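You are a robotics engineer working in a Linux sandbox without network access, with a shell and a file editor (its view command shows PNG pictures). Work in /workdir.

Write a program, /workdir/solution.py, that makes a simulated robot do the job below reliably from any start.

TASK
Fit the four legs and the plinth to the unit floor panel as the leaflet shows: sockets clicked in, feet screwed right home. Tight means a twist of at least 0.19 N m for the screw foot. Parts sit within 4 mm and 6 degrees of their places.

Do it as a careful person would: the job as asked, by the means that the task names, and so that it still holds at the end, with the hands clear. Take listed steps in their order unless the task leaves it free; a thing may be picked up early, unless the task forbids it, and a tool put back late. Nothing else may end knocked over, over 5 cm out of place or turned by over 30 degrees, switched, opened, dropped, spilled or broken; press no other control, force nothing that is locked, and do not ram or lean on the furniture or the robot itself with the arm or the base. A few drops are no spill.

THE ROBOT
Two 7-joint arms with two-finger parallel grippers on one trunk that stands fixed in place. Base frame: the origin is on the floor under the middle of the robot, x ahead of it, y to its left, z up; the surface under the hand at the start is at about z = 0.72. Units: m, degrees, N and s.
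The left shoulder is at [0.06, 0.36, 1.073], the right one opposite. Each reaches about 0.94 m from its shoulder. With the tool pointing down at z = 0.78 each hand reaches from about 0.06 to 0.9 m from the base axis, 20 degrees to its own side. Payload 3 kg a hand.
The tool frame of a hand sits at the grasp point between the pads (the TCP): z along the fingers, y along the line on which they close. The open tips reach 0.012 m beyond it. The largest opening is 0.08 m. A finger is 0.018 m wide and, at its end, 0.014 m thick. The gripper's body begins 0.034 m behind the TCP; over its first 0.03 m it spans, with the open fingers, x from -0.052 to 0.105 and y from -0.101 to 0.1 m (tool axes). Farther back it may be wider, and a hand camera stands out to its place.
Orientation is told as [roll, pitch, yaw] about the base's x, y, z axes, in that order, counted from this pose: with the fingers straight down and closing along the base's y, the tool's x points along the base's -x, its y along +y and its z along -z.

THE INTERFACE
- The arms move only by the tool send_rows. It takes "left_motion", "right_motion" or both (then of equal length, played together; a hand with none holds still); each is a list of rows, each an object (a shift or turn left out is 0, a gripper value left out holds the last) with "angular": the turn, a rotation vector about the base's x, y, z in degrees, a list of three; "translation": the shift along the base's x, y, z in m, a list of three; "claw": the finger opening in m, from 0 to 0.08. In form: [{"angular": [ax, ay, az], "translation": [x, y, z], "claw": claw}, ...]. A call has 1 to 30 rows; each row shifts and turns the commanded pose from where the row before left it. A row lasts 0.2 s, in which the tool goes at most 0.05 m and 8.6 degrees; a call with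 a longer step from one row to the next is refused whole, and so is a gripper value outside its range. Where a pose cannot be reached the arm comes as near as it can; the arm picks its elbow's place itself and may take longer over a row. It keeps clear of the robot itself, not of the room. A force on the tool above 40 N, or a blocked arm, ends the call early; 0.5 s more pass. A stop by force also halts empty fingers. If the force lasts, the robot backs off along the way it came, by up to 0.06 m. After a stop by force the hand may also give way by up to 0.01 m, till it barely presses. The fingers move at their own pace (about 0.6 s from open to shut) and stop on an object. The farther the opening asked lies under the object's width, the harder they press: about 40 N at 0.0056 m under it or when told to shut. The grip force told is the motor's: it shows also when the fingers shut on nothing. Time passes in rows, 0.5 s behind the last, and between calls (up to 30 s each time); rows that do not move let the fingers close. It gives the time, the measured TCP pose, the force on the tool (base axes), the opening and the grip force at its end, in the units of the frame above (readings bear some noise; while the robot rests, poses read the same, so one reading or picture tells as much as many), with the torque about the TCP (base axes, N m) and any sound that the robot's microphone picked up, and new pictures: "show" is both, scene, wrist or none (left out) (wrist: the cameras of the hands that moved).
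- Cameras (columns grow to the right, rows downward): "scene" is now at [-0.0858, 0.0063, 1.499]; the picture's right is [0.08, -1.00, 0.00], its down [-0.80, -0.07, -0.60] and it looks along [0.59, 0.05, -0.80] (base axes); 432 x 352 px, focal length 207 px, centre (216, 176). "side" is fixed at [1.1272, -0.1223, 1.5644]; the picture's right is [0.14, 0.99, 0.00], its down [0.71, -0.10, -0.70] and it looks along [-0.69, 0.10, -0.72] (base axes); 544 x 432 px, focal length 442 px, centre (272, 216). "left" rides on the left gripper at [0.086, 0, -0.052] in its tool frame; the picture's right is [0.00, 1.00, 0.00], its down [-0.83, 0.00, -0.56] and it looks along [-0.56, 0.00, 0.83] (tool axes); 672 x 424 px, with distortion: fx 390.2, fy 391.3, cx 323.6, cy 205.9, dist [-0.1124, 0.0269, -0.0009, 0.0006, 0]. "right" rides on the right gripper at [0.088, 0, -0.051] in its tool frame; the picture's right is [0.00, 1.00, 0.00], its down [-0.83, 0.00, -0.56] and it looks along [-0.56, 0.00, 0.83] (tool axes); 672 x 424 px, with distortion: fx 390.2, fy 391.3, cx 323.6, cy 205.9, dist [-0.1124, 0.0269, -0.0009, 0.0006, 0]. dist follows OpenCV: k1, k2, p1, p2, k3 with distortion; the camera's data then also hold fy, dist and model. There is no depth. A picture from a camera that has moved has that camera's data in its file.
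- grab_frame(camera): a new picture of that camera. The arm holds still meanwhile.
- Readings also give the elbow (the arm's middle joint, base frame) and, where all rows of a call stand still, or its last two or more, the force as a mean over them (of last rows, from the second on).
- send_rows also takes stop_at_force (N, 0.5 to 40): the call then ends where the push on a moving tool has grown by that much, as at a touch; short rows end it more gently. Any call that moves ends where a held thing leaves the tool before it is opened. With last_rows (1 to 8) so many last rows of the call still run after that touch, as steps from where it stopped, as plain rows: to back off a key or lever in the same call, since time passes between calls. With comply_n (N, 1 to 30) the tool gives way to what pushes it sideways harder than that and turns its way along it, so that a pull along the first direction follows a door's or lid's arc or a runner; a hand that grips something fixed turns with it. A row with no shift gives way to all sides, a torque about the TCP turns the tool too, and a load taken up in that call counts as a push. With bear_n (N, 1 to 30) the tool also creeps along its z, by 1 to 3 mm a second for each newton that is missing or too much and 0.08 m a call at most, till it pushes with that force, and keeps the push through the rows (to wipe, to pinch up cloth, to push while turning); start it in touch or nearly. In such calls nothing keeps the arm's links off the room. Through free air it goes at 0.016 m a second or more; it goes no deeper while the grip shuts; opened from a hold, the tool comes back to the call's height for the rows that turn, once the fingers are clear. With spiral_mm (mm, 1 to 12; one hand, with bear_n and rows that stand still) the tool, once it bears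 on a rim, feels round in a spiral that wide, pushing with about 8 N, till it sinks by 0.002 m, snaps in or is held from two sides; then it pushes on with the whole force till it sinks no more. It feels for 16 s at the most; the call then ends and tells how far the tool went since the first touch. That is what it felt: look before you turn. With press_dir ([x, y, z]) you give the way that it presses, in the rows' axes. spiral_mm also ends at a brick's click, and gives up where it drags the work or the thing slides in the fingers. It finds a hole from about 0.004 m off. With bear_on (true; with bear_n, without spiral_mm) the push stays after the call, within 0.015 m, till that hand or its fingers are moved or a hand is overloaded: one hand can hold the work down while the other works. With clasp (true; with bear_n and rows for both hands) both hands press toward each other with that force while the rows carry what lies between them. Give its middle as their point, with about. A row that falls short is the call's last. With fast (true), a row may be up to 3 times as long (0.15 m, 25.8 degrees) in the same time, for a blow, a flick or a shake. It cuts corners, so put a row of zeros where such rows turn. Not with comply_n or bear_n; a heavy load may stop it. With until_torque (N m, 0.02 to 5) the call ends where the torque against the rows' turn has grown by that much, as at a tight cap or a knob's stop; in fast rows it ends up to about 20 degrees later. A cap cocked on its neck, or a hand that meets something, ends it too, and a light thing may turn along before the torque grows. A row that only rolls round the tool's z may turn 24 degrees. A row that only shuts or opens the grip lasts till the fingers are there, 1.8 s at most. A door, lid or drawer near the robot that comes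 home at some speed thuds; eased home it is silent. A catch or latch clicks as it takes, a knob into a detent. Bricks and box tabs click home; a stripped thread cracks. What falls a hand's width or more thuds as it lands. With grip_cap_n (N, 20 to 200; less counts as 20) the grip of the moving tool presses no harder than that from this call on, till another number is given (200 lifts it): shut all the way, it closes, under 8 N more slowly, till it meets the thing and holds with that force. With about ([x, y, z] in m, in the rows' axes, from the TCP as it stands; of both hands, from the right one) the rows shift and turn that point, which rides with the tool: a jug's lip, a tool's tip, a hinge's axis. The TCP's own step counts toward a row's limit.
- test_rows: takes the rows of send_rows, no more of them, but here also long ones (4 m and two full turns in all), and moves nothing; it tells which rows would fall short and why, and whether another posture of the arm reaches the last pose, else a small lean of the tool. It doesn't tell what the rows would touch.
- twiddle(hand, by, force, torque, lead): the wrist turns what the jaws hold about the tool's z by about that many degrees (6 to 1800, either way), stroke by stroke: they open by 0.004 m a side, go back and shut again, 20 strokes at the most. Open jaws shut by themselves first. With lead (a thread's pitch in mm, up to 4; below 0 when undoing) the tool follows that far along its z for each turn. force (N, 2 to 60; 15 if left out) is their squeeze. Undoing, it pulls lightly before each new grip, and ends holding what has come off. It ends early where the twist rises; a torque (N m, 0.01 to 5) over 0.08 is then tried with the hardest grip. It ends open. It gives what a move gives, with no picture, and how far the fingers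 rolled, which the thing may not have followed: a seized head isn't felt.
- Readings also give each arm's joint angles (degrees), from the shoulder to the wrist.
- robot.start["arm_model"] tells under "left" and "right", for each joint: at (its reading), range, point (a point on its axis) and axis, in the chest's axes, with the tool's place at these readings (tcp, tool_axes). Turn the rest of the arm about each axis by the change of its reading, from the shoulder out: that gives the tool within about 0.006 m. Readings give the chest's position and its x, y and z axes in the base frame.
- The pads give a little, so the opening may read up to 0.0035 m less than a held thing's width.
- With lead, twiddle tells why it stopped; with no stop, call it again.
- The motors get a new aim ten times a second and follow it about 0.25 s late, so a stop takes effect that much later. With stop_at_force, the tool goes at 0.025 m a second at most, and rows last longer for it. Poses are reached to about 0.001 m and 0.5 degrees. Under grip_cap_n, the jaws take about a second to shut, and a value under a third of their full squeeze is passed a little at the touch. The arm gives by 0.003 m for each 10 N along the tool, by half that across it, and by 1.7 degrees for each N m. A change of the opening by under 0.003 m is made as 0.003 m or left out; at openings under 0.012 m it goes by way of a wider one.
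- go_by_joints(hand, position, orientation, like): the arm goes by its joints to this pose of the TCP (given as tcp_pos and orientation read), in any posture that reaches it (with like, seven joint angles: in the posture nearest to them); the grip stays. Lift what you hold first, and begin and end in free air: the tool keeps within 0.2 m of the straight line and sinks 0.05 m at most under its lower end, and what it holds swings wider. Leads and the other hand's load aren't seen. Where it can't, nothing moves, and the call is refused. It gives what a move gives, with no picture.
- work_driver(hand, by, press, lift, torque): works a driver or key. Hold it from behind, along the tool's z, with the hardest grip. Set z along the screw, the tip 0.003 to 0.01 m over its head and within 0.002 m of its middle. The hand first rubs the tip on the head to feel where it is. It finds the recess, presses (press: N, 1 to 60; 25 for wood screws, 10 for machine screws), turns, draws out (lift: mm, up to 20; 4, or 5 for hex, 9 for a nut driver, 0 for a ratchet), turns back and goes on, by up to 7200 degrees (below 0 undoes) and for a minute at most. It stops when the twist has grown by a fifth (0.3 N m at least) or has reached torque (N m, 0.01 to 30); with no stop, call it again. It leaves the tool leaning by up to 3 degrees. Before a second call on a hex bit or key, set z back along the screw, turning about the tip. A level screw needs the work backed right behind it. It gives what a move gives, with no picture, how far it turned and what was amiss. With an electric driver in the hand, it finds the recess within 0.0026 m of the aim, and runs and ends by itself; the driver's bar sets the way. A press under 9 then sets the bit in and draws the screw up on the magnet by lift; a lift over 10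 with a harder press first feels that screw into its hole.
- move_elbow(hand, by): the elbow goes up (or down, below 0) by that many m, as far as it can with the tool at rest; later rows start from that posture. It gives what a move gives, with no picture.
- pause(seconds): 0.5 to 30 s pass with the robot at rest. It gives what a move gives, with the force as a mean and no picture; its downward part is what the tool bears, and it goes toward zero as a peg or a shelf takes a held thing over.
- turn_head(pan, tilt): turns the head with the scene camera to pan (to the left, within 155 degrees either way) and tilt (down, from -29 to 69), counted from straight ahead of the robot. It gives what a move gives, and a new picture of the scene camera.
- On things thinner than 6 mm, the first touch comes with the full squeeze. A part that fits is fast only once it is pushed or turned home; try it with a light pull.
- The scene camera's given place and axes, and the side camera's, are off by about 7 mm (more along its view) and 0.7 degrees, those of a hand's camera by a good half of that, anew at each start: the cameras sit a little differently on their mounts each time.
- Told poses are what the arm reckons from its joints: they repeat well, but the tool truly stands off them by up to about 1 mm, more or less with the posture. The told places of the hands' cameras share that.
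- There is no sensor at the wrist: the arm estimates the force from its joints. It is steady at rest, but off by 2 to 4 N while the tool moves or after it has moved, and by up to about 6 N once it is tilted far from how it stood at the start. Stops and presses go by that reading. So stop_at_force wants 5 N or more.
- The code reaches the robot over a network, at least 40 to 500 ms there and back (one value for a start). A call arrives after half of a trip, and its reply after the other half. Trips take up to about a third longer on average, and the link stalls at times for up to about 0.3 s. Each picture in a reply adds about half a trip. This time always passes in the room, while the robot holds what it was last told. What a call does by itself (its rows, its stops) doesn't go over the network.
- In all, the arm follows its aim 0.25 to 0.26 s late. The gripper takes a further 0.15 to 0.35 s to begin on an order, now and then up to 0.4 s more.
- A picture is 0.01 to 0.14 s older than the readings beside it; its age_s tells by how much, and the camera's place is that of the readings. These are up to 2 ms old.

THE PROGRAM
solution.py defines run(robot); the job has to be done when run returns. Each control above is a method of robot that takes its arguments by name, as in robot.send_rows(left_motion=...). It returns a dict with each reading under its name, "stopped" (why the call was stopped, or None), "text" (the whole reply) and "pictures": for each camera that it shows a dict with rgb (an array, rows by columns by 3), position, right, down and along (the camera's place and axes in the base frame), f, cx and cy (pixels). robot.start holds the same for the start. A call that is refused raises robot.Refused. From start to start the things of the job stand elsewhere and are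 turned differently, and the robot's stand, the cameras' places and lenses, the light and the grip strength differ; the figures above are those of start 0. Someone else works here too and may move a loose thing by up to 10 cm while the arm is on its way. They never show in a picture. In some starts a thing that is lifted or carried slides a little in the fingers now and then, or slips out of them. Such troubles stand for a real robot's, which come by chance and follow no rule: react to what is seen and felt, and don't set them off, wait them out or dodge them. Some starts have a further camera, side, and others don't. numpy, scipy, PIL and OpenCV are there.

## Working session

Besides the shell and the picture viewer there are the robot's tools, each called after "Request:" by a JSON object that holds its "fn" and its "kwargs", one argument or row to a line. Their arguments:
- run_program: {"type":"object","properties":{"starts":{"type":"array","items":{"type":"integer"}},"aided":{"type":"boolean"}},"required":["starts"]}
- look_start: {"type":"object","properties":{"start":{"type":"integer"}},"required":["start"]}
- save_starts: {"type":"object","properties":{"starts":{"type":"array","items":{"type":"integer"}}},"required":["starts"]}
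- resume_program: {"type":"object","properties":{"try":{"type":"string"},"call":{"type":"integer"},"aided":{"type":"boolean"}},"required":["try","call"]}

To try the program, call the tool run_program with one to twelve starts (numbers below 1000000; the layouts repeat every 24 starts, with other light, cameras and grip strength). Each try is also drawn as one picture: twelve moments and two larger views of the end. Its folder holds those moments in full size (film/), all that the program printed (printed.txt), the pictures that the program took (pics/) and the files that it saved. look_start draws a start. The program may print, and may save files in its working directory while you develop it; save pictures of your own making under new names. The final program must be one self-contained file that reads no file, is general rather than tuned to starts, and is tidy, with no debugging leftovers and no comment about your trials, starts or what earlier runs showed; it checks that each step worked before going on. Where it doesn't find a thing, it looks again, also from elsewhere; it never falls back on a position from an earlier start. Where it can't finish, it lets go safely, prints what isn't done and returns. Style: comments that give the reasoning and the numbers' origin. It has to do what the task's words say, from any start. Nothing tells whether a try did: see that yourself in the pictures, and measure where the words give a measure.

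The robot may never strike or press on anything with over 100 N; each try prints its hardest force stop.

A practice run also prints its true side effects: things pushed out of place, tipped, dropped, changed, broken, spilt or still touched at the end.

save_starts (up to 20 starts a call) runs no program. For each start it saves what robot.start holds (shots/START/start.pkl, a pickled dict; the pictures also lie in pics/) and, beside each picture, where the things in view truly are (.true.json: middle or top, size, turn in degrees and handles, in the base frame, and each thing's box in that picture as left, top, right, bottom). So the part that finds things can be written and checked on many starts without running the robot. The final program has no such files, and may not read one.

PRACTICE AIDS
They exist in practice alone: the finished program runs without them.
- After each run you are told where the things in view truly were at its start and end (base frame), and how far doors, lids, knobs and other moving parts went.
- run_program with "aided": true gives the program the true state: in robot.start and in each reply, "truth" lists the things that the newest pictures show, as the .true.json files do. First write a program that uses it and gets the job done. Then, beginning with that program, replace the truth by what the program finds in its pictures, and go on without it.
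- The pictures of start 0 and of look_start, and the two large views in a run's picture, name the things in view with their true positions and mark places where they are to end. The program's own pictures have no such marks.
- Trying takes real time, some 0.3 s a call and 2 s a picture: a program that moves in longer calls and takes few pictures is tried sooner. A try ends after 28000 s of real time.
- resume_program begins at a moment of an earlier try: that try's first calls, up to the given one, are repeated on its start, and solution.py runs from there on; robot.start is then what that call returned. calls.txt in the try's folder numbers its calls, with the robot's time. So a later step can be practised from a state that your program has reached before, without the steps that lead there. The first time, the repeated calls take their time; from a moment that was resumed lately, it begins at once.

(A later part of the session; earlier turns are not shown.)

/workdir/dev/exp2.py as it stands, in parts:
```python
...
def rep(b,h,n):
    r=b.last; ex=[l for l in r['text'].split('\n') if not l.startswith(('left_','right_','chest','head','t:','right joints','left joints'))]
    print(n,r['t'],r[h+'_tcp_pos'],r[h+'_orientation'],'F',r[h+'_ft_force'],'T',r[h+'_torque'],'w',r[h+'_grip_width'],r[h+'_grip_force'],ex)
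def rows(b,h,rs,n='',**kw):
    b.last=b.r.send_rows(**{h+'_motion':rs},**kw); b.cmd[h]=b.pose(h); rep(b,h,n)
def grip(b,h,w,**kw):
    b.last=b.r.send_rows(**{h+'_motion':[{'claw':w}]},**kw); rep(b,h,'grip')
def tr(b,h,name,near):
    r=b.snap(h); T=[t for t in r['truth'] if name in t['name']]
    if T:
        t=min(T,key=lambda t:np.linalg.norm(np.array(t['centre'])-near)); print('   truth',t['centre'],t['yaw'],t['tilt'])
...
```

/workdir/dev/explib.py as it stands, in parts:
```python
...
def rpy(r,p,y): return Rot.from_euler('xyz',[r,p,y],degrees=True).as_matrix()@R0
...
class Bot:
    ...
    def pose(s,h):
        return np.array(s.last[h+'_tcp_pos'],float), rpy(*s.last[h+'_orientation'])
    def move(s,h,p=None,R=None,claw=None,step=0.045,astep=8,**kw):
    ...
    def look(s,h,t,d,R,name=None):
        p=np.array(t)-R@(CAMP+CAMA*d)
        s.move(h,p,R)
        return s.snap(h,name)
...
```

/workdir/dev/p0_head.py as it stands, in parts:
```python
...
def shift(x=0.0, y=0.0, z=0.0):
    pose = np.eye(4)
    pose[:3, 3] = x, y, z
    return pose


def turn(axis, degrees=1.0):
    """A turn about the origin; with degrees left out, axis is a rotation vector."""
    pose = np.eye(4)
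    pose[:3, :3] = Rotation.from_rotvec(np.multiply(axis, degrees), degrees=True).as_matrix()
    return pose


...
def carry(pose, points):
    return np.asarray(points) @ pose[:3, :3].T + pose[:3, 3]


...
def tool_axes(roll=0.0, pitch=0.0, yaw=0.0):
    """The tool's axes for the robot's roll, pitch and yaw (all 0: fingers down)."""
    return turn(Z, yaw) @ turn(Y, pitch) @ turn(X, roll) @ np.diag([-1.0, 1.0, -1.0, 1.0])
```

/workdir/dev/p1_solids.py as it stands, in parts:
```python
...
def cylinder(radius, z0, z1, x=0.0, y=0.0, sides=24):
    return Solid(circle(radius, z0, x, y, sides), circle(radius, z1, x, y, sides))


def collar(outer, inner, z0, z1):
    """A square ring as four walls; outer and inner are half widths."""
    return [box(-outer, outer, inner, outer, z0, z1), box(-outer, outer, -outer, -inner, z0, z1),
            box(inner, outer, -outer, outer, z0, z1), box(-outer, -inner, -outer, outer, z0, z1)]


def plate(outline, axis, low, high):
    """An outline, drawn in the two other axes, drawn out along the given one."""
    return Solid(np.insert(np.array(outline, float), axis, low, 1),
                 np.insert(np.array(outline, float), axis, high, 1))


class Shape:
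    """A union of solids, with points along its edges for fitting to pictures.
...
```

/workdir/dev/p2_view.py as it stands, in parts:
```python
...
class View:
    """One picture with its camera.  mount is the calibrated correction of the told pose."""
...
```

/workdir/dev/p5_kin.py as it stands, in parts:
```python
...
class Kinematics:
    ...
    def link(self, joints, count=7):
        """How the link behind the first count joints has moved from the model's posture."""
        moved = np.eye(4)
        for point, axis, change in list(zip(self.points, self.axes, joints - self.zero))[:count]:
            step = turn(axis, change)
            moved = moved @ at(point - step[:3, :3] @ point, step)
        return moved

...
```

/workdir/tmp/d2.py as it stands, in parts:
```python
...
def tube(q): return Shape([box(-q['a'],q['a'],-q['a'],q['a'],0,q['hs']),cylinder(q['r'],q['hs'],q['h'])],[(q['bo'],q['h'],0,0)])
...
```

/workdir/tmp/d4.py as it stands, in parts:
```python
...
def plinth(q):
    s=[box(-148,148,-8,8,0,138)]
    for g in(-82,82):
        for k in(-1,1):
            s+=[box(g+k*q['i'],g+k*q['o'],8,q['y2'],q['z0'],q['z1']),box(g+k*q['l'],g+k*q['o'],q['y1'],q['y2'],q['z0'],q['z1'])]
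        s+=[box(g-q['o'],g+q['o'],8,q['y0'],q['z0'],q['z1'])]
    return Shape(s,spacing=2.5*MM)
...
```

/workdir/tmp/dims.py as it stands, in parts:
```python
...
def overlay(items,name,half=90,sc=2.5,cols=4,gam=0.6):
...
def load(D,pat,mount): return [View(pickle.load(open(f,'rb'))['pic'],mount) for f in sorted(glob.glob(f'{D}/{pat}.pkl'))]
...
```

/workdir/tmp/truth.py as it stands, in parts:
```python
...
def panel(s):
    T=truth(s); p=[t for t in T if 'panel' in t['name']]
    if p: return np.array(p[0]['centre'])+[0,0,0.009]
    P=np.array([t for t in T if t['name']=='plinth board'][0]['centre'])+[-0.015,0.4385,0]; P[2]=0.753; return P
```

```bash
cd /workdir
cat > dev/exp3.py <<'E'
def run(robot):
    b=Bot(robot); P=np.array([0.473,0.0363,0.753])
    h='right'
    t=P+[-0.082,-0.155,0.09]
    b.move(h,t,rpy(0,0,0)); grip(b,h,0.0); rows(b,h,[{'translation':[0,0,0.001]}]*10,'tubepull',stop_at_force=10); tr(b,h,'tube',t)
    b.move(h,t); grip(b,h,0.06); b.move(h,t+[0,0,0.12])
    b.move('right',[0.35,-0.5,1.1])
    h='left'
    for c,yaw,dx in(([0.641,0.3049],-172,-0.082),([0.6404,0.419],141,0.082)):
        u=np.array([np.cos(np.radians(yaw)),np.sin(np.radians(yaw)),0]); src=np.array([*c,0.7355+0.0155])-0.013*u
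        R=rpy(0,35,(yaw+360)%360-180)
        b.move(h,[src[0],src[1],0.95],R,claw=0.06); b.move(h,src+[0,0,0.03]); b.move(h,src,step=0.01); rep(b,h,'at'); grip(b,h,0.0)
        b.move(h,src+[0,0,0.2]); dst=P+[dx,-0.155+0.013,0.029+0.0155]
        b.move(h,dst+[0,0,0.14],rpy(0,35,90)); b.move(h,dst+[0,0,0.094],step=0.02); rep(b,h,'over'); tr(b,h,'clip',dst)
        rows(b,h,[{'translation':[0,0,-0.0048]}]*20,'down',stop_at_force=8); tr(b,h,'clip',dst)
        rows(b,h,[{}]*8,'bear',bear_n=10); tr(b,h,'clip',dst)
        grip(b,h,0.06); b.move(h,b.cmd[h][0]+[0,0.03,0.02]); b.move(h,b.cmd[h][0]+[0,0.02,0.14]); tr(b,h,'clip',dst)
    b.move('left',[0.35,0.55,1.1],rpy(0,0,0))
    h='right'
    for x,dx,tq in((0.44,-0.082,0.3),(0.358,0.082,0.6)):
        src=np.array([x,-0.325,0.782]); dst=P+[dx,-0.155,0.117+0.017]
        b.move(h,src+[0,0,0.2],rpy(0,0,-90),claw=0.075); b.move(h,src,step=0.03); grip(b,h,0.0); b.move(h,src+[0,0,0.2]); rep(b,h,'lifted')
        b.move(h,dst+[0,0,0.08],rpy(0,0,0)); b.move(h,dst+[0,0,0.034],step=0.02); tr(b,h,'foot',dst)
        rows(b,h,[{'translation':[0,0,-0.002]}]*17,'down',stop_at_force=6); tr(b,h,'foot',dst)
        if tq>0.5:
            for k in range(2):
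                rows(b,h,[{'angular':[0,0,-20]}]*6,'turn',bear_n=5,until_torque=0.2); tr(b,h,'foot',dst)
                grip(b,h,0.07); rows(b,h,[{'angular':[0,0,20]}]*6,'back'); grip(b,h,0.0)
        for k in range(3):
            b.last=robot.twiddle(hand=h,by=1800,lead=3,torque=tq); b.cmd[h]=b.pose(h); rep(b,h,'twiddle'); tr(b,h,'foot',dst)
            if b.last['stopped'] or b.cmd[h][0][2]<dst[2]+0.001: break
        grip(b,h,0.075); b.move(h,b.cmd[h][0]+[0,0,0.1]); b.move(h,R=rpy(0,0,0))
E
cat dev/explib.py dev/exp2.py dev/exp3.py > solution.py; tail -1 runs/009_start0/calls.txt
```

```text
66 138.7 s grab_frame
```

Request:
{"fn": "resume_program", "kwargs": {
  "try": "runs/009_start0",
  "call": 66,
  "aided": true
}}

```text
start 0: the program ran to its end; ended at 355 s after 81 calls; force stops 1, the hardest at 116 N; side effects: legs tube0 on the floor; picture: runs/010_start0/film.png
truly, at the start (base frame, m): leg tube middle [0.341, -0.226, 0.791], turned 156.0 degrees; leg tube middle [0.458, -0.248, 0.791], turned -90.0 degrees; leg tube middle [0.533, -0.248, 0.791], turned -90.0 degrees; leg tube middle [0.608, -0.248, 0.791], turned -90.0 degrees; plinth clip middle [0.633, 0.425, 0.745], turned 141.0 degrees; plinth clip middle [0.632, 0.304, 0.745], turned -172.0 degrees; plinth board middle [0.488, -0.401, 0.804], turned -90.0 degrees; leg socket middle [0.327, 0.504, 0.749], turned 123.0 degrees; screw foot middle [0.358, -0.325, 0.762], turned -90.0 degrees; leg socket middle [0.378, 0.332, 0.757], turned -90.0 degrees; screw foot middle [0.44, -0.325, 0.762], turned -90.0 degrees; leg socket middle [0.488, 0.427, 0.757], turned -90.0 degrees; screw foot middle [0.522, -0.325, 0.762], turned -90.0 degrees; leg socket middle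 [0.488, 0.332, 0.757], turned -90.0 degrees; screw foot middle [0.666, -0.314, 0.738], turned 0.0 degrees; unit floor panel middle [0.473, 0.037, 0.744], turned -90.0 degrees
truly, at the end (base frame, m): leg tube middle [0.323, -0.088, 0.014], turned 148.0 degrees; leg tube middle [0.391, -0.119, 0.814], turned -91.0 degrees; leg tube middle [0.555, -0.119, 0.814], turned -91.0 degrees; leg tube middle [0.61, -0.249, 0.791], turned -90.0 degrees; plinth clip middle [0.534, -0.231, 0.759], turned 102.0 degrees; plinth clip middle [0.438, -0.206, 0.756], turned -180.0 degrees; plinth board middle [0.488, -0.402, 0.804], turned -90.0 degrees; leg socket middle [0.327, 0.504, 0.749], turned 123.0 degrees; screw foot middle [0.36, -0.327, 0.762], turned -86.0 degrees; leg socket middle [0.391, -0.119, 0.763], turned -90.0 degrees; screw foot middle [0.391, -0.119, 0.867], turned -2.0 degrees; leg socket middle [0.488, 0.427, 0.757], turned -90.0 degrees; screw foot middle [0.522, -0.325, 0.762], turned -90.0 degrees; leg socket middle [0.555, -0.119, 0.762], turned -90.0 degrees; screw foot middle [0.666, -0.314, 0.738], turned 0.0 degrees; unit floor panel middle [0.473, 0.036, 0.744], turned -90.0 degrees
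0.3763, -0.2789, 0.7765] [5.0, 10.7, -82.5] F [1.0, 0.4, -0.2] T [0.0, 0.09, -0.15] w 0.0 31.0 ['heard: thud, thud', 'stops so far: 1, the hardest at 116 N']
off [0.0136 0.0003 0.0036]
lifted 320.8 [0.3716, -0.3247, 0.9856] [4.6, 10.7, -82.4] F [0.7, 0.6, -1.3] T [-0.07, 0.1, 0.01] w 0.0 31.1 ['stops so far: 1, the hardest at 116 N']
   truth [0.391, -0.119, 0.867] -2.0 0
down 330.6 [0.5545, -0.1197, 0.8879] [0.5, 0.1, 0.0] F [1.8, -0.8, -0.2] T [0.01, 0.26, -0.07] w 0.0 31.0 ['stops so far: 1, the hardest at 116 N']
   truth [0.391, -0.119, 0.867] -2.0 0
turn 333.0 [0.5558, -0.1203, 0.8828] [-0.1, 0.2, -73.5] F [1.1, 1.2, -0.7] T [-0.24, 0.17, -0.01] w 0.0 31.1 ['stops so far: 1, the hardest at 116 N', 'stopped in row 5 (right hand): the torque grew by the amount asked; the commanded pose is now the measured one']
   truth [0.391, -0.119, 0.867] -2.0 0
grip 335.4 [0.5548, -0.1202, 0.8824] [-0.1, 0.1, -73.4] F [-0.5, 0.7, -0.5] T [-0.14, -0.03, 0.03] w 0.0704 0.1 ['stops so far: 1, the hardest at 116 N']
back 337.2 [0.5552, -0.1207, 0.8826] [0.0, -0.1, 47.4] F [0.1, 0.1, -0.4] T [-0.12, -0.02, 0.11] w 0.0704 0.0 ['stops so far: 1, the hardest at 116 N']
grip 338.6 [0.5556, -0.1208, 0.8826] [0.1, -0.1, 47.0] F [0.7, 0.1, -0.3] T [-0.13, 0.03, -0.08] w 0.0 28.9 ['stops so far: 1, the hardest at 116 N']
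turn 339.7 [0.5558, -0.1202, 0.8824] [0.1, -0.2, 31.1] F [0.0, -0.7, 0.1] T [0.14, -0.03, 0.03] w 0.0 29.0 ['stops so far: 1, the hardest at 116 N', 'stopped in row 2 (right hand): the torque grew by the amount asked; the commanded pose is now the measured one']
   truth [0.391, -0.119, 0.867] -2.0 0
grip 341.7 [0.556, -0.1209, 0.8823] [0.1, -0.1, 31.0] F [0.4, -0.5, -0.4] T [0.08, -0.06, -0.03] w 0.0701 0.0 ['stops so far: 1, the hardest at 116 N']
back 343.5 [0.5564, -0.1212, 0.8824] [0.0, -0.1, 151.4] F [1.2, 0.4, 0.4] T [-0.1, 0.2, -0.11] w 0.0701 0.0 ['stops so far: 1, the hardest at 116 N']
grip 345.3 [0.556, -0.121, 0.8825] [0.0, -0.1, 151.1] F [0.4, 0.3, 0.0] T [-0.09, 0.19, -0.08] w 0.0 28.0 ['stops so far: 1, the hardest at 116 N']
twiddle 347.4 [0.556, -0.121, 0.8825] [0.0, -0.1, 151.1] F [0.4, 0.2, -0.3] T [-0.08, 0.19, -0.08] w 0.0 28.3 ['stops so far: 1, the hardest at 116 N', 'fingers rolled: 0.0', 'strokes: 0', 'stopped: the jaws are shut, and hold nothing']
   truth [0.391, -0.119, 0.867] -2.0 0
grip 349.0 [0.556, -0.121, 0.8825] [0.0, -0.1, 151.1] F [0.6, 0.3, -0.2] T [-0.1, 0.21, -0.08] w 0.0755 0.1 ['stops so far: 1, the hardest at 116 N']
```

```bash
cd /workdir; cat $(ls -d runs/* | tail -1)/printed.txt | sed 's/; the commanded pose.*//' | cut -c1-460 | head -48
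```

```text
grip 141.8 [0.3908, -0.1186, 0.8428] [0.1, -0.1, 0.3] F [0.4, -0.7, -1.3] T [0.11, -0.08, -0.07] w 0.0269 40.3 []
tubepull 144.4 [0.3907, -0.1184, 0.8527] [0.1, -0.1, 0.3] F [0.6, -1.0, -2.0] T [0.03, 0.04, -0.09] w 0.0269 40.5 []
   truth [0.391, -0.118, 0.824] -90.0 0
grip 146.7 [0.3911, -0.1186, 0.8432] [0.1, -0.1, 0.3] F [1.7, 0.1, -0.6] T [-0.07, 0.21, 0.04] w 0.0602 0.1 []
at 156.5 [0.6545, 0.307, 0.751] [-0.1, 35.2, 7.9] F [0.7, 1.4, 0.8] T [-0.01, 0.25, 0.11] w 0.0602 0.0 []
grip 158.3 [0.6545, 0.3075, 0.751] [-0.1, 35.2, 7.9] F [0.2, 0.9, 0.9] T [0.06, 0.2, 0.08] w 0.0381 39.6 []
over 164.1 [0.3914, -0.1057, 0.8916] [0.1, 35.3, 90.0] F [-0.2, 1.8, -2.0] T [-0.26, 0.1, -0.17] w 0.0381 40.4 []
   truth [0.391, -0.129, 0.885] -90.0 0
down 165.6 [0.3916, -0.1063, 0.886] [0.1, 35.3, 89.9] F [0.5, 0.2, 0.7] T [0.07, 0.06, -0.18] w 0.0381 39.9 ["stopped in row 4 (left hand): the force on the tool changed by as much as was asked
   truth [0.391, -0.13, 0.88] -90.0 0
bear 168.0 [0.3925, -0.1083, 0.8859] [-0.1, 35.4, 89.9] F [0.6, 2.1, 10.3] T [0.15, 0.16, -0.2] w 0.0381 39.9 []
   truth [0.392, -0.132, 0.88] -90.0 0
grip 169.9 [0.3925, -0.1085, 0.8859] [0.1, 35.3, 89.9] F [0.0, -1.2, -0.2] T [0.15, 0.02, -0.21] w 0.0602 0.2 []
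off [-0.0014 -0.0008 -0.0059]
   truth [0.438, -0.206, 0.756] -180.0 41
at 179.2 [0.6517, 0.4102, 0.7517] [0.0, 34.8, -38.6] F [-0.3, 3.1, 0.9] T [-0.19, 0.08, 0.15] w 0.0602 0.0 []
grip 180.9 [0.6517, 0.4101, 0.7524] [-0.1, 34.8, -39.0] F [0.4, 2.7, 2.0] T [-0.05, 0.27, 0.23] w 0.0374 40.6 []
over 187.8 [0.557, -0.106, 0.8925] [0.1, 34.7, 90.1] F [-0.9, -0.5, 0.5] T [0.18, -0.06, -0.05] w 0.0374 40.0 []
   truth [0.557, -0.131, 0.885] -90.0 0
down 189.3 [0.5566, -0.1069, 0.8872] [0.1, 34.7, 90.1] F [-0.2, 0.2, -1.2] T [-0.01, 0.04, -0.14] w 0.0374 39.9 ["stopped in row 4 (left hand): the force on the tool changed by as much as was asked
   truth [0.556, -0.132, 0.88] -90.0 0
bear 191.7 [0.5572, -0.1095, 0.8872] [-0.2, 34.8, 90.0] F [-0.1, 2.8, 10.2] T [0.06, 0.3, -0.17] w 0.0374 40.4 []
   truth [0.557, -0.134, 0.88] -90.0 0
grip 193.6 [0.5571, -0.1094, 0.8871] [0.0, 34.7, 90.1] F [1.2, 0.9, -1.8] T [-0.1, 0.24, -0.24] w 0.0595 0.0 []
off [-0.001  -0.0012 -0.0051]
   truth [0.534, -0.231, 0.759] 102.0 0
grip 206.6 [0.4395, -0.3243, 0.7825] [0.0, -0.2, -89.8] F [-0.4, 0.4, 0.1] T [-0.02, -0.14, -0.04] w 0.0547 39.4 []
lifted 208.3 [0.4394, -0.3247, 0.9823] [-0.1, -0.2, -89.8] F [2.7, -1.6, -2.4] T [0.12, 0.23, -0.02] w 0.0547 39.6 []
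   truth [0.391, -0.118, 0.9] 0.0 0
down 216.3 [0.3908, -0.1182, 0.8967] [0.2, -0.1, -0.3] F [0.7, 0.2, 0.1] T [0.02, 0.0, 0.05] w 0.0547 40.1 ["stopped in row 15 (right hand): the force on the tool changed by as much as was asked
   truth [0.391, -0.118, 0.876] 0.0 0
twiddle 280.5 [0.3911, -0.1179, 0.8891] [0.1, -0.1, -70.3] F [0.1, 0.0, 1.5] T [-0.15, 0.05, -0.08] w 0.0701 0.0 ['fingers rolled: 970.0', 'strokes: 6']
   truth [0.391, -0.119, 0.868] 111.0 0
twiddle 306.0 [0.3908, -0.1182, 0.8876] [0.1, -0.4, 52.1] F [0.7, 0.5, -1.1] T [-0.03, 0.01, -0.01] w 0.0694 0.2 ['fingers rolled: 107.0', 'strokes: 3', 'stopped: the twist at the wrist rose to the torque asked for']
   truth [0.391, -0.119, 0.867] -2.0 0
grip 307.2 [0.3908, -0.1182, 0.8876] [0.1, -0.4, 52.1] F [0.7, 0.6, -1.0] T [-0.05, 0.02, 0.0] w 0.0755 0.0 []
STOP stopped in row 7 (right hand): the force on the tool passed its limit at 116 N (the readings are from after the stop)
off [ 0.0053  0.0469 -0.0106]
grip 317.7 [0.3763, -0.2789, 0.7765] [5.0, 10.7, -82.5] F [1.0, 0.4, -0.2] T [0.0, 0.09, -0.15] w 0.0 31.0 ['heard: thud, thud', 'stops so far: 1, the hardest at 116 N']
off [0.0136 0.0003 0.0036]
lifted 320.8 [0.3716, -0.3247, 0.9856] [4.6, 10.7, -82.4] F [0.7, 0.6, -1.3] T [-0.07, 0.1, 0.01] w 0.0 31.1 ['stops so far: 1, the hardest at 116 N']
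   truth [0.391, -0.119, 0.867] -2.0 0
down 330.6 [0.5545, -0.1197, 0.8879] [0.5, 0.1, 0.0] F [1.8, -0.8, -0.2] T [0.01, 0.26, -0.07] w 0.0 31.0 ['stops so far: 1, the hardest at 116 N']
   truth [0.391, -0.119, 0.867] -2.0 0
turn 333.0 [0.5558, -0.1203, 0.8828] [-0.1, 0.2, -73.5] F [1.1, 1.2, -0.7] T [-0.24, 0.17, -0.01] w 0.0 31.1 ['stops so far: 1, the hardest at 116 N', 'stopped in row 5 (right hand): the torque grew by the amount asked
   truth [0.391, -0.119, 0.867] -2.0 0
grip 335.4 [0.5548, -0.1202, 0.8824] [-0.1, 0.1, -73.4] F [-0.5, 0.7, -0.5] T [-0.14, -0.03, 0.03] w 0.0704 0.1 ['stops so far: 1, the hardest at 116 N']
back 337.2 [0.5552, -0.1207, 0.8826] [0.0, -0.1, 47.4] F [0.1, 0.1, -0.4] T [-0.12, -0.02, 0.11] w 0.0704 0.0 ['stops so far: 1, the hardest at 116 N']
```

```bash
cd /workdir
grep -n twiddle runs/010_start0/calls.txt; cat > dev/exp4.py <<'E'
def run(robot):
    b=Bot(robot); h='right'
    t0=time.time()
    def turn_(a,n,**kw):
        b.last=robot.send_rows(right_motion=[{'angular':[0,0,a]}]*n,**kw); r=b.last
        print(r['right_orientation'][2],r['right_torque'][2],r['right_tcp_pos'][2],r['right_ft_force'][2],r['stopped'] and r['stopped'][-90:-45],[l for l in r['text'].split('\n') if 'heard' in l])
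    grip(b,h,0.0)
    print('undo')
    for k in range(10): turn_(2,1)
    print('do')
    for k in range(26): turn_(-2,1)
    for k in range(8): turn_(-6,1)
    tr(b,h,'foot',[0.39,-0.12,0.87]); print(time.time()-t0)
E
cat dev/explib.py dev/exp2.py dev/exp4.py > solution.py
```

```text
117:117 280.5 s twiddle
119:119 306.0 s twiddle
143:143 347.4 s twiddle
```

Request:
{"fn": "resume_program", "kwargs": {
  "try": "runs/010_start0",
  "call": 119,
  "aided": true
}}

```text
start 0: the program ran to its end; ended at 344 s after 46 calls; force stops 0; side effects: legs foot1 is still touched; picture: runs/011_start0/film.png
truly, at the start (base frame, m): leg tube middle [0.341, -0.226, 0.791], turned 156.0 degrees; leg tube middle [0.458, -0.248, 0.791], turned -90.0 degrees; leg tube middle [0.533, -0.248, 0.791], turned -90.0 degrees; leg tube middle [0.608, -0.248, 0.791], turned -90.0 degrees; plinth clip middle [0.633, 0.425, 0.745], turned 141.0 degrees; plinth clip middle [0.632, 0.304, 0.745], turned -172.0 degrees; plinth board middle [0.488, -0.401, 0.804], turned -90.0 degrees; leg socket middle [0.327, 0.504, 0.749], turned 123.0 degrees; screw foot middle [0.358, -0.325, 0.762], turned -90.0 degrees; leg socket middle [0.378, 0.332, 0.757], turned -90.0 degrees; screw foot middle [0.44, -0.325, 0.762], turned -90.0 degrees; leg socket middle [0.488, 0.427, 0.757], turned -90.0 degrees; screw foot middle [0.522, -0.325, 0.762], turned -90.0 degrees; leg socket middle [0.488, 0.332, 0.757], turned -90.0 degrees; screw foot middle [0.666, -0.314, 0.738], turned 0.0 degrees; unit floor panel middle [0.473, 0.037, 0.744], turned -90.0 degrees
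truly, at the end (base frame, m): leg tube middle [0.341, -0.226, 0.791], turned 156.0 degrees; leg tube middle [0.391, -0.118, 0.814], turned -94.0 degrees; leg tube middle [0.555, -0.119, 0.814], turned -90.0 degrees; leg tube middle [0.609, -0.249, 0.791], turned -90.0 degrees; plinth clip middle [0.534, -0.231, 0.759], turned 102.0 degrees; plinth clip middle [0.438, -0.206, 0.756], turned 180.0 degrees; plinth board middle [0.488, -0.402, 0.804], turned -90.0 degrees; leg socket middle [0.327, 0.504, 0.749], turned 123.0 degrees; screw foot middle [0.358, -0.325, 0.762], turned -90.0 degrees; leg socket middle [0.391, -0.118, 0.763], turned -91.0 degrees; screw foot middle [0.391, -0.118, 0.867], turned -5.0 degrees; leg socket middle [0.488, 0.427, 0.757], turned -90.0 degrees; screw foot middle [0.522, -0.325, 0.762], turned -90.0 degrees; leg socket middle [0.555, -0.119, 0.762], turned -90.0 degrees; screw foot middle [0.666, -0.314, 0.738], turned 0.0 degrees; unit floor panel middle [0.473, 0.037, 0.744], turned -90.0 degrees
truly, parts that move: vice handle turns from 0 (shut) to 5040 (open) degrees: 1440 at the start, 1440 to 1440 on the way, 1440 at the end
grip 307.8 [0.3908, -0.1181, 0.8876] [0.2, -0.4, 52.1] F [0.7, 0.6, -1.0] T [-0.05, 0.01, 0.0] w 0.0541 40.1 []
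undo
54.0 0.01 0.8876 -0.3 None []
55.9 -0.25 0.8876 -0.5 None []
57.7 -0.34 0.8876 0.4 None []
59.6 -0.21 0.8876 -1.2 None []
61.9 -0.18 0.8876 -0.7 None []
63.8 -0.31 0.8876 0.4 None []
65.9 -0.29 0.8876 -0.5 None []
67.7 -0.29 0.8876 0.2 None []
69.8 -0.1 0.8877 0.3 None []
72.0 -0.11 0.8877 -0.4 None []
do
70.5 0.11 0.8877 -0.3 None []
68.5 -0.03 0.8877 0.1 None []
66.6 0.14 0.8877 -0.1 None []
64.6 0.2 0.8877 -0.3 None []
62.6 0.16 0.8876 -1.0 None []
60.8 0.22 0.8876 -0.8 None []
58.8 0.24 0.8876 -1.5 None []
56.7 0.27 0.8876 -1.1 None []
55.0 0.32 0.8876 -2.0 None []
52.8 0.34 0.8876 -0.4 None []
50.9 0.31 0.8875 -0.6 None []
49.9 0.86 0.8876 0.0 None []
49.1 1.55 0.8876 0.6 None []
47.7 1.85 0.8877 0.4 None []
45.5 1.71 0.8877 0.3 None []
42.8 1.43 0.8877 -0.8 None []
40.9 1.26 0.8877 -0.3 None []
38.7 1.3 0.8878 -1.3 None []
36.2 1.2 0.8877 -1.5 None []
33.7 0.78 0.8874 0.7 None []
32.2 1.05 0.8874 -0.5 None []
30.4 1.14 0.8874 -0.1 None []
28.7 1.2 0.8874 -0.7 None []
27.1 1.61 0.8874 -0.1 None []
25.6 1.74 0.8874 -0.1 None []
23.6 1.84 0.8874 0.1 None []
16.7 1.34 0.8874 -0.9 None []
9.5 1.03 0.8874 -0.5 None []
4.9 1.43 0.8874 -0.9 None []
-0.9 1.52 0.8874 0.7 None []
-7.6 1.4 0.8874 -0.1 None []
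-14.1 0.81 0.8874 1.6 None []
-18.6 1.55 0.8874 0.6 None []
-25.3 1.45 0.8874 0.5 None []
   truth [0.391, -0.118, 0.867] -5.0 0
104.32208824157715
```

```bash
cd /workdir
cat > dev/p3_models.py <<'E'
# ----------------------------------------------------------------- models
# All figures are mm, measured on the parts themselves.  A part's frame has z
# up as it is fitted, and its origin under its middle.  The bench frame is the
# panel's: origin in the middle of its top, the front (blue) edge toward -y.

def socket_shape():
    solids = [box(-37.7, 37.7, -27.7, 27.7, 12.5, 16.7)] + collar(19.9, 14.5, 16.7, 41)
    for side in (-1, 1):
        solids.append(cylinder(4.4, 0.5, 12.5, x=26 * side, sides=12))
        solids.append(plate([(19.9 * side, 16.7), (27.4 * side, 16.7), (19.9 * side, 31)], 0, -1.5, 1.5))
    return Shape(solids)


def plinth_shape():
    """The board, with a slotted channel on its +y face for each clip's tab."""
    solids = [box(-148, 148, -8, 8, 0, 138)]
    for x in (-82, 82):
        solids.append(box(x - 17.2, x + 17.2, 8, 11.2, 29, 52))
        for side in (-1, 1):
            solids.append(box(x + 13.8 * side, x + 17.2 * side, 8, 19, 29, 52))
            solids.append(box(x + 5.9 * side, x + 17.2 * side, 16.2, 19, 29, 52))
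    return Shape(solids, spacing=4 * MM)


SHAPES = {
    "socket": socket_shape(),
    "tube": Shape([box(-13.8, 13.8, -13.8, 13.8, 0, 45), cylinder(13.5, 45, 112)], [(10.6, 112, 0, 0)]),
    "clip": Shape(collar(18.8, 14.4, 0, 20) + [box(18.8, 35, -4.4, 4.4, 1.3, 18.7),
                                               box(35, 37.7, -12.7, 12.7, 1.2, 18.8)]),
    "foot": Shape([cylinder(8.9, 0.6, 28), cylinder(16.5, 28, 39.4), cylinder(27.7, 39.4, 50, sides=32)]),
    "plinth": plinth_shape(),
}
# Turns of a part about its own frame after which it looks and fits the same.
SYMMETRIES = {
    "socket": [turn(Z, a) for a in (0, 180)],
    "tube": [turn(Z, a) for a in range(0, 360, 90)],
    "clip": [np.eye(4), shift(z=20 * MM) @ turn(X, 180)],
    "foot": [turn(Z, a) for a in range(0, 360, 30)],
    "plinth": [np.eye(4)],
}
COUNTS = {"socket": 4, "tube": 4, "clip": 2, "foot": 4, "plinth": 1}

# The legs, far ones first so that the arms never reach over finished work; the front pair leads.
LEGS = [shift(x * MM, y * MM) for y in (-155, 185) for x in (82, -82)]
HOLES = np.vstack([carry(leg, [(-26 * MM, 0, 0), (26 * MM, 0, 0)]) for leg in LEGS])
# Where the parts belong.  A socket's flange lies on the panel, a tube stands on the flange,
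# a clip lies on the socket's collar, a foot's hub on the tube, and the plinth on the panel.
PLACES = {
    "socket": [leg @ shift(z=-12 * MM) for leg in LEGS],
    "tube": [leg @ shift(z=5 * MM) for leg in LEGS],
    "clip": [leg @ shift(z=29 * MM) @ turn(Z, -90) for leg in LEGS[:2]],
    "foot": [leg @ shift(z=89 * MM) for leg in LEGS],
    "plinth": [shift(y=-205.2 * MM)],
}
# The slots of the racks beside the panel: the first places to look.
SLOTS = {
    "socket": [shift(x * MM, y * MM, -16 * MM) for x in (-95, 15) for y in (295, 390)],
    "tube": [shift(x * MM, -285 * MM, -18 * MM) for x in (-90, -15, 60, 135)],
    "clip": [],
    "foot": [shift(x * MM, -362 * MM, -16 * MM) for x in (-115, -33, 49, 131)],
    "plinth": [shift(15 * MM, -444.5 * MM, -18 * MM)],
}
PANEL_TOP = 0.753   # the table's 0.72 m, the jig's board and the panel; the calibration refines it
TABLE = -33 * MM    # the table top in the bench frame


def jig_shape():
    """The table, the board with its three racks, the panel, and the stops of panel and plinth."""
    solids = [box(-215, 900, -800, 512, -70, -33), box(-165, 175, -470, 450, -33, -18),
              box(-132, 132, -230, 230, -18, 0), box(-140, 60, 260, 425, -18, -4),
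              box(-113, 158, -308, -262, -18, -6), box(-137, 155, -382, -342, -18, 12)]
    for sx, sy in itertools.product((-1, 1), repeat=2):
        solids += [box(132 * sx, 145 * sx, 186 * sy, 227 * sy, -18, -9),
                   box(100 * sx, 132 * sx, 230 * sy, 243 * sy, -18, -9),
                   box(15 + 110 * sx, 15 + 133 * sx, -444 + 9 * sy, -444 + 23 * sy, -18, 2)]
    return Shape(solids, spacing=0.1)


JIG = jig_shape()
PANEL_HOLES = Shape([box(-132, 132, -230, 230, -18, 0)], [(5, 0, x, y) for x, y, _ in HOLES / MM], spacing=0.02)
# The leaflet leans on a stand; the origin is the middle of its lower edge.
LEAFLET = Shape([plate([(0, 0), (193, 0), (145, 265), (140, 265)], 1, -210, 210)], spacing=0.02)


def finger_solids(opening):
    """Both fingers in the tool frame: the pad, and the shank that bends outward behind it."""
    solids = []
    for side in (-1, 1):
        for outline in ([(0, -8), (14, -8), (14, 12), (0, 12)], [(5, -8), (14, -8), (26, -25), (12, -25)],
                        [(8, -25), (27, -25), (27, -35), (8, -35)]):
            solids.append(plate([(side * (opening / MM / 2 + y), z) for y, z in outline], 0, -9, 9))
    return solids


# The rest of the hand in the tool frame: body, counterweight, camera, its stalk, and the last link.
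HAND_SOLIDS = [box(-19, 19, -102, 102, -100, -34), box(-52, -19, -17, 17, -78, -39),
               plate([(98, -45), (76, -59), (88, -77), (110, -62)], 1, -14, 14),
               plate([(20, -80), (84, -56), (88, -68), (20, -97)], 1, -7, 7),
               cylinder(46, -230, -88, sides=12), cylinder(92, -142, -100, sides=12)]


E
cat > tmp/d5.py <<'E'
exec(open('/workdir/tmp/dims.py').read()); exec(open('dev/p3_models.py').read())
D='runs/007_start0'; PAN,M=pickle.load(open('tmp/cal007.pkl','rb'))
d=pickle.load(open(D+'/jig0.pkl','rb')); v=View(d['pic'],M['left']); tool=at(d['tcp'],tool_axes(*d['ori']))
v.look=carry(tool,[0,0.045,-0.003]); it=[(Shape(finger_solids(0.08)),tool,v,[])]
D2='runs/009_start0'
for n in('v000',):
    d=pickle.load(open(f'{D2}/{n}.pkl','rb')); v=View(d['pic'],M['left']); tool=at(d['tcp'],tool_axes(*d['ori'])); v.look=carry(tool,[0,0.01,0.005]); it.append((Shape(finger_solids(0.04)),tool,v,[]))
L=shift(0.804,-0.011,0.72)@turn(Z,9)@shift(-0.0965)
d=pickle.load(open('runs/004_start0/leaf0.pkl','rb')); v=View(d['pic'],M['left']); v.look=v.eye+v.pose[:3,2]
overlay(it,'tmp/a.png',half=130,sc=2.3,cols=2,gam=0.5)
overlay([(LEAFLET,L,v,[])],'tmp/b.png',half=340,sc=598/680,cols=1)
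cv2.imwrite('tmp/a.png',np.hstack([cv2.imread('tmp/a.png')[:597],cv2.imread('tmp/b.png')[:597]]))
d=pickle.load(open(D+'/grip0.pkl','rb')); v=View(d['pic'],M['left']); tool=at([0.5,-0.2,1.05],tool_axes()); v.look=carry(tool,[0.02,0,-0.06]); it=[(Shape(HAND_SOLIDS+finger_solids(0.08),spacing=0.005),tool,v,[])]
d=pickle.load(open(D+'/grip1.pkl','rb')); v=View(d['pic'],M['left']); tool=at([0.5,-0.2,1.05],tool_axes(yaw=90)); v.look=carry(tool,[0.02,0,-0.06]); it+=[(Shape(HAND_SOLIDS+finger_solids(0.08),spacing=0.005),tool,v,[])]
overlay(it,'tmp/b.png',half=110,sc=4.07,cols=2); a=cv2.imread('tmp/a.png');b=cv2.imread('tmp/b.png')[100:800];w=min(a.shape[1],b.shape[1]);cv2.imwrite('tmp/a.png',np.vstack([a[:,:w],b[:,:w]]))
E
python3 tmp/d5.py
```

```text
(no output)
```

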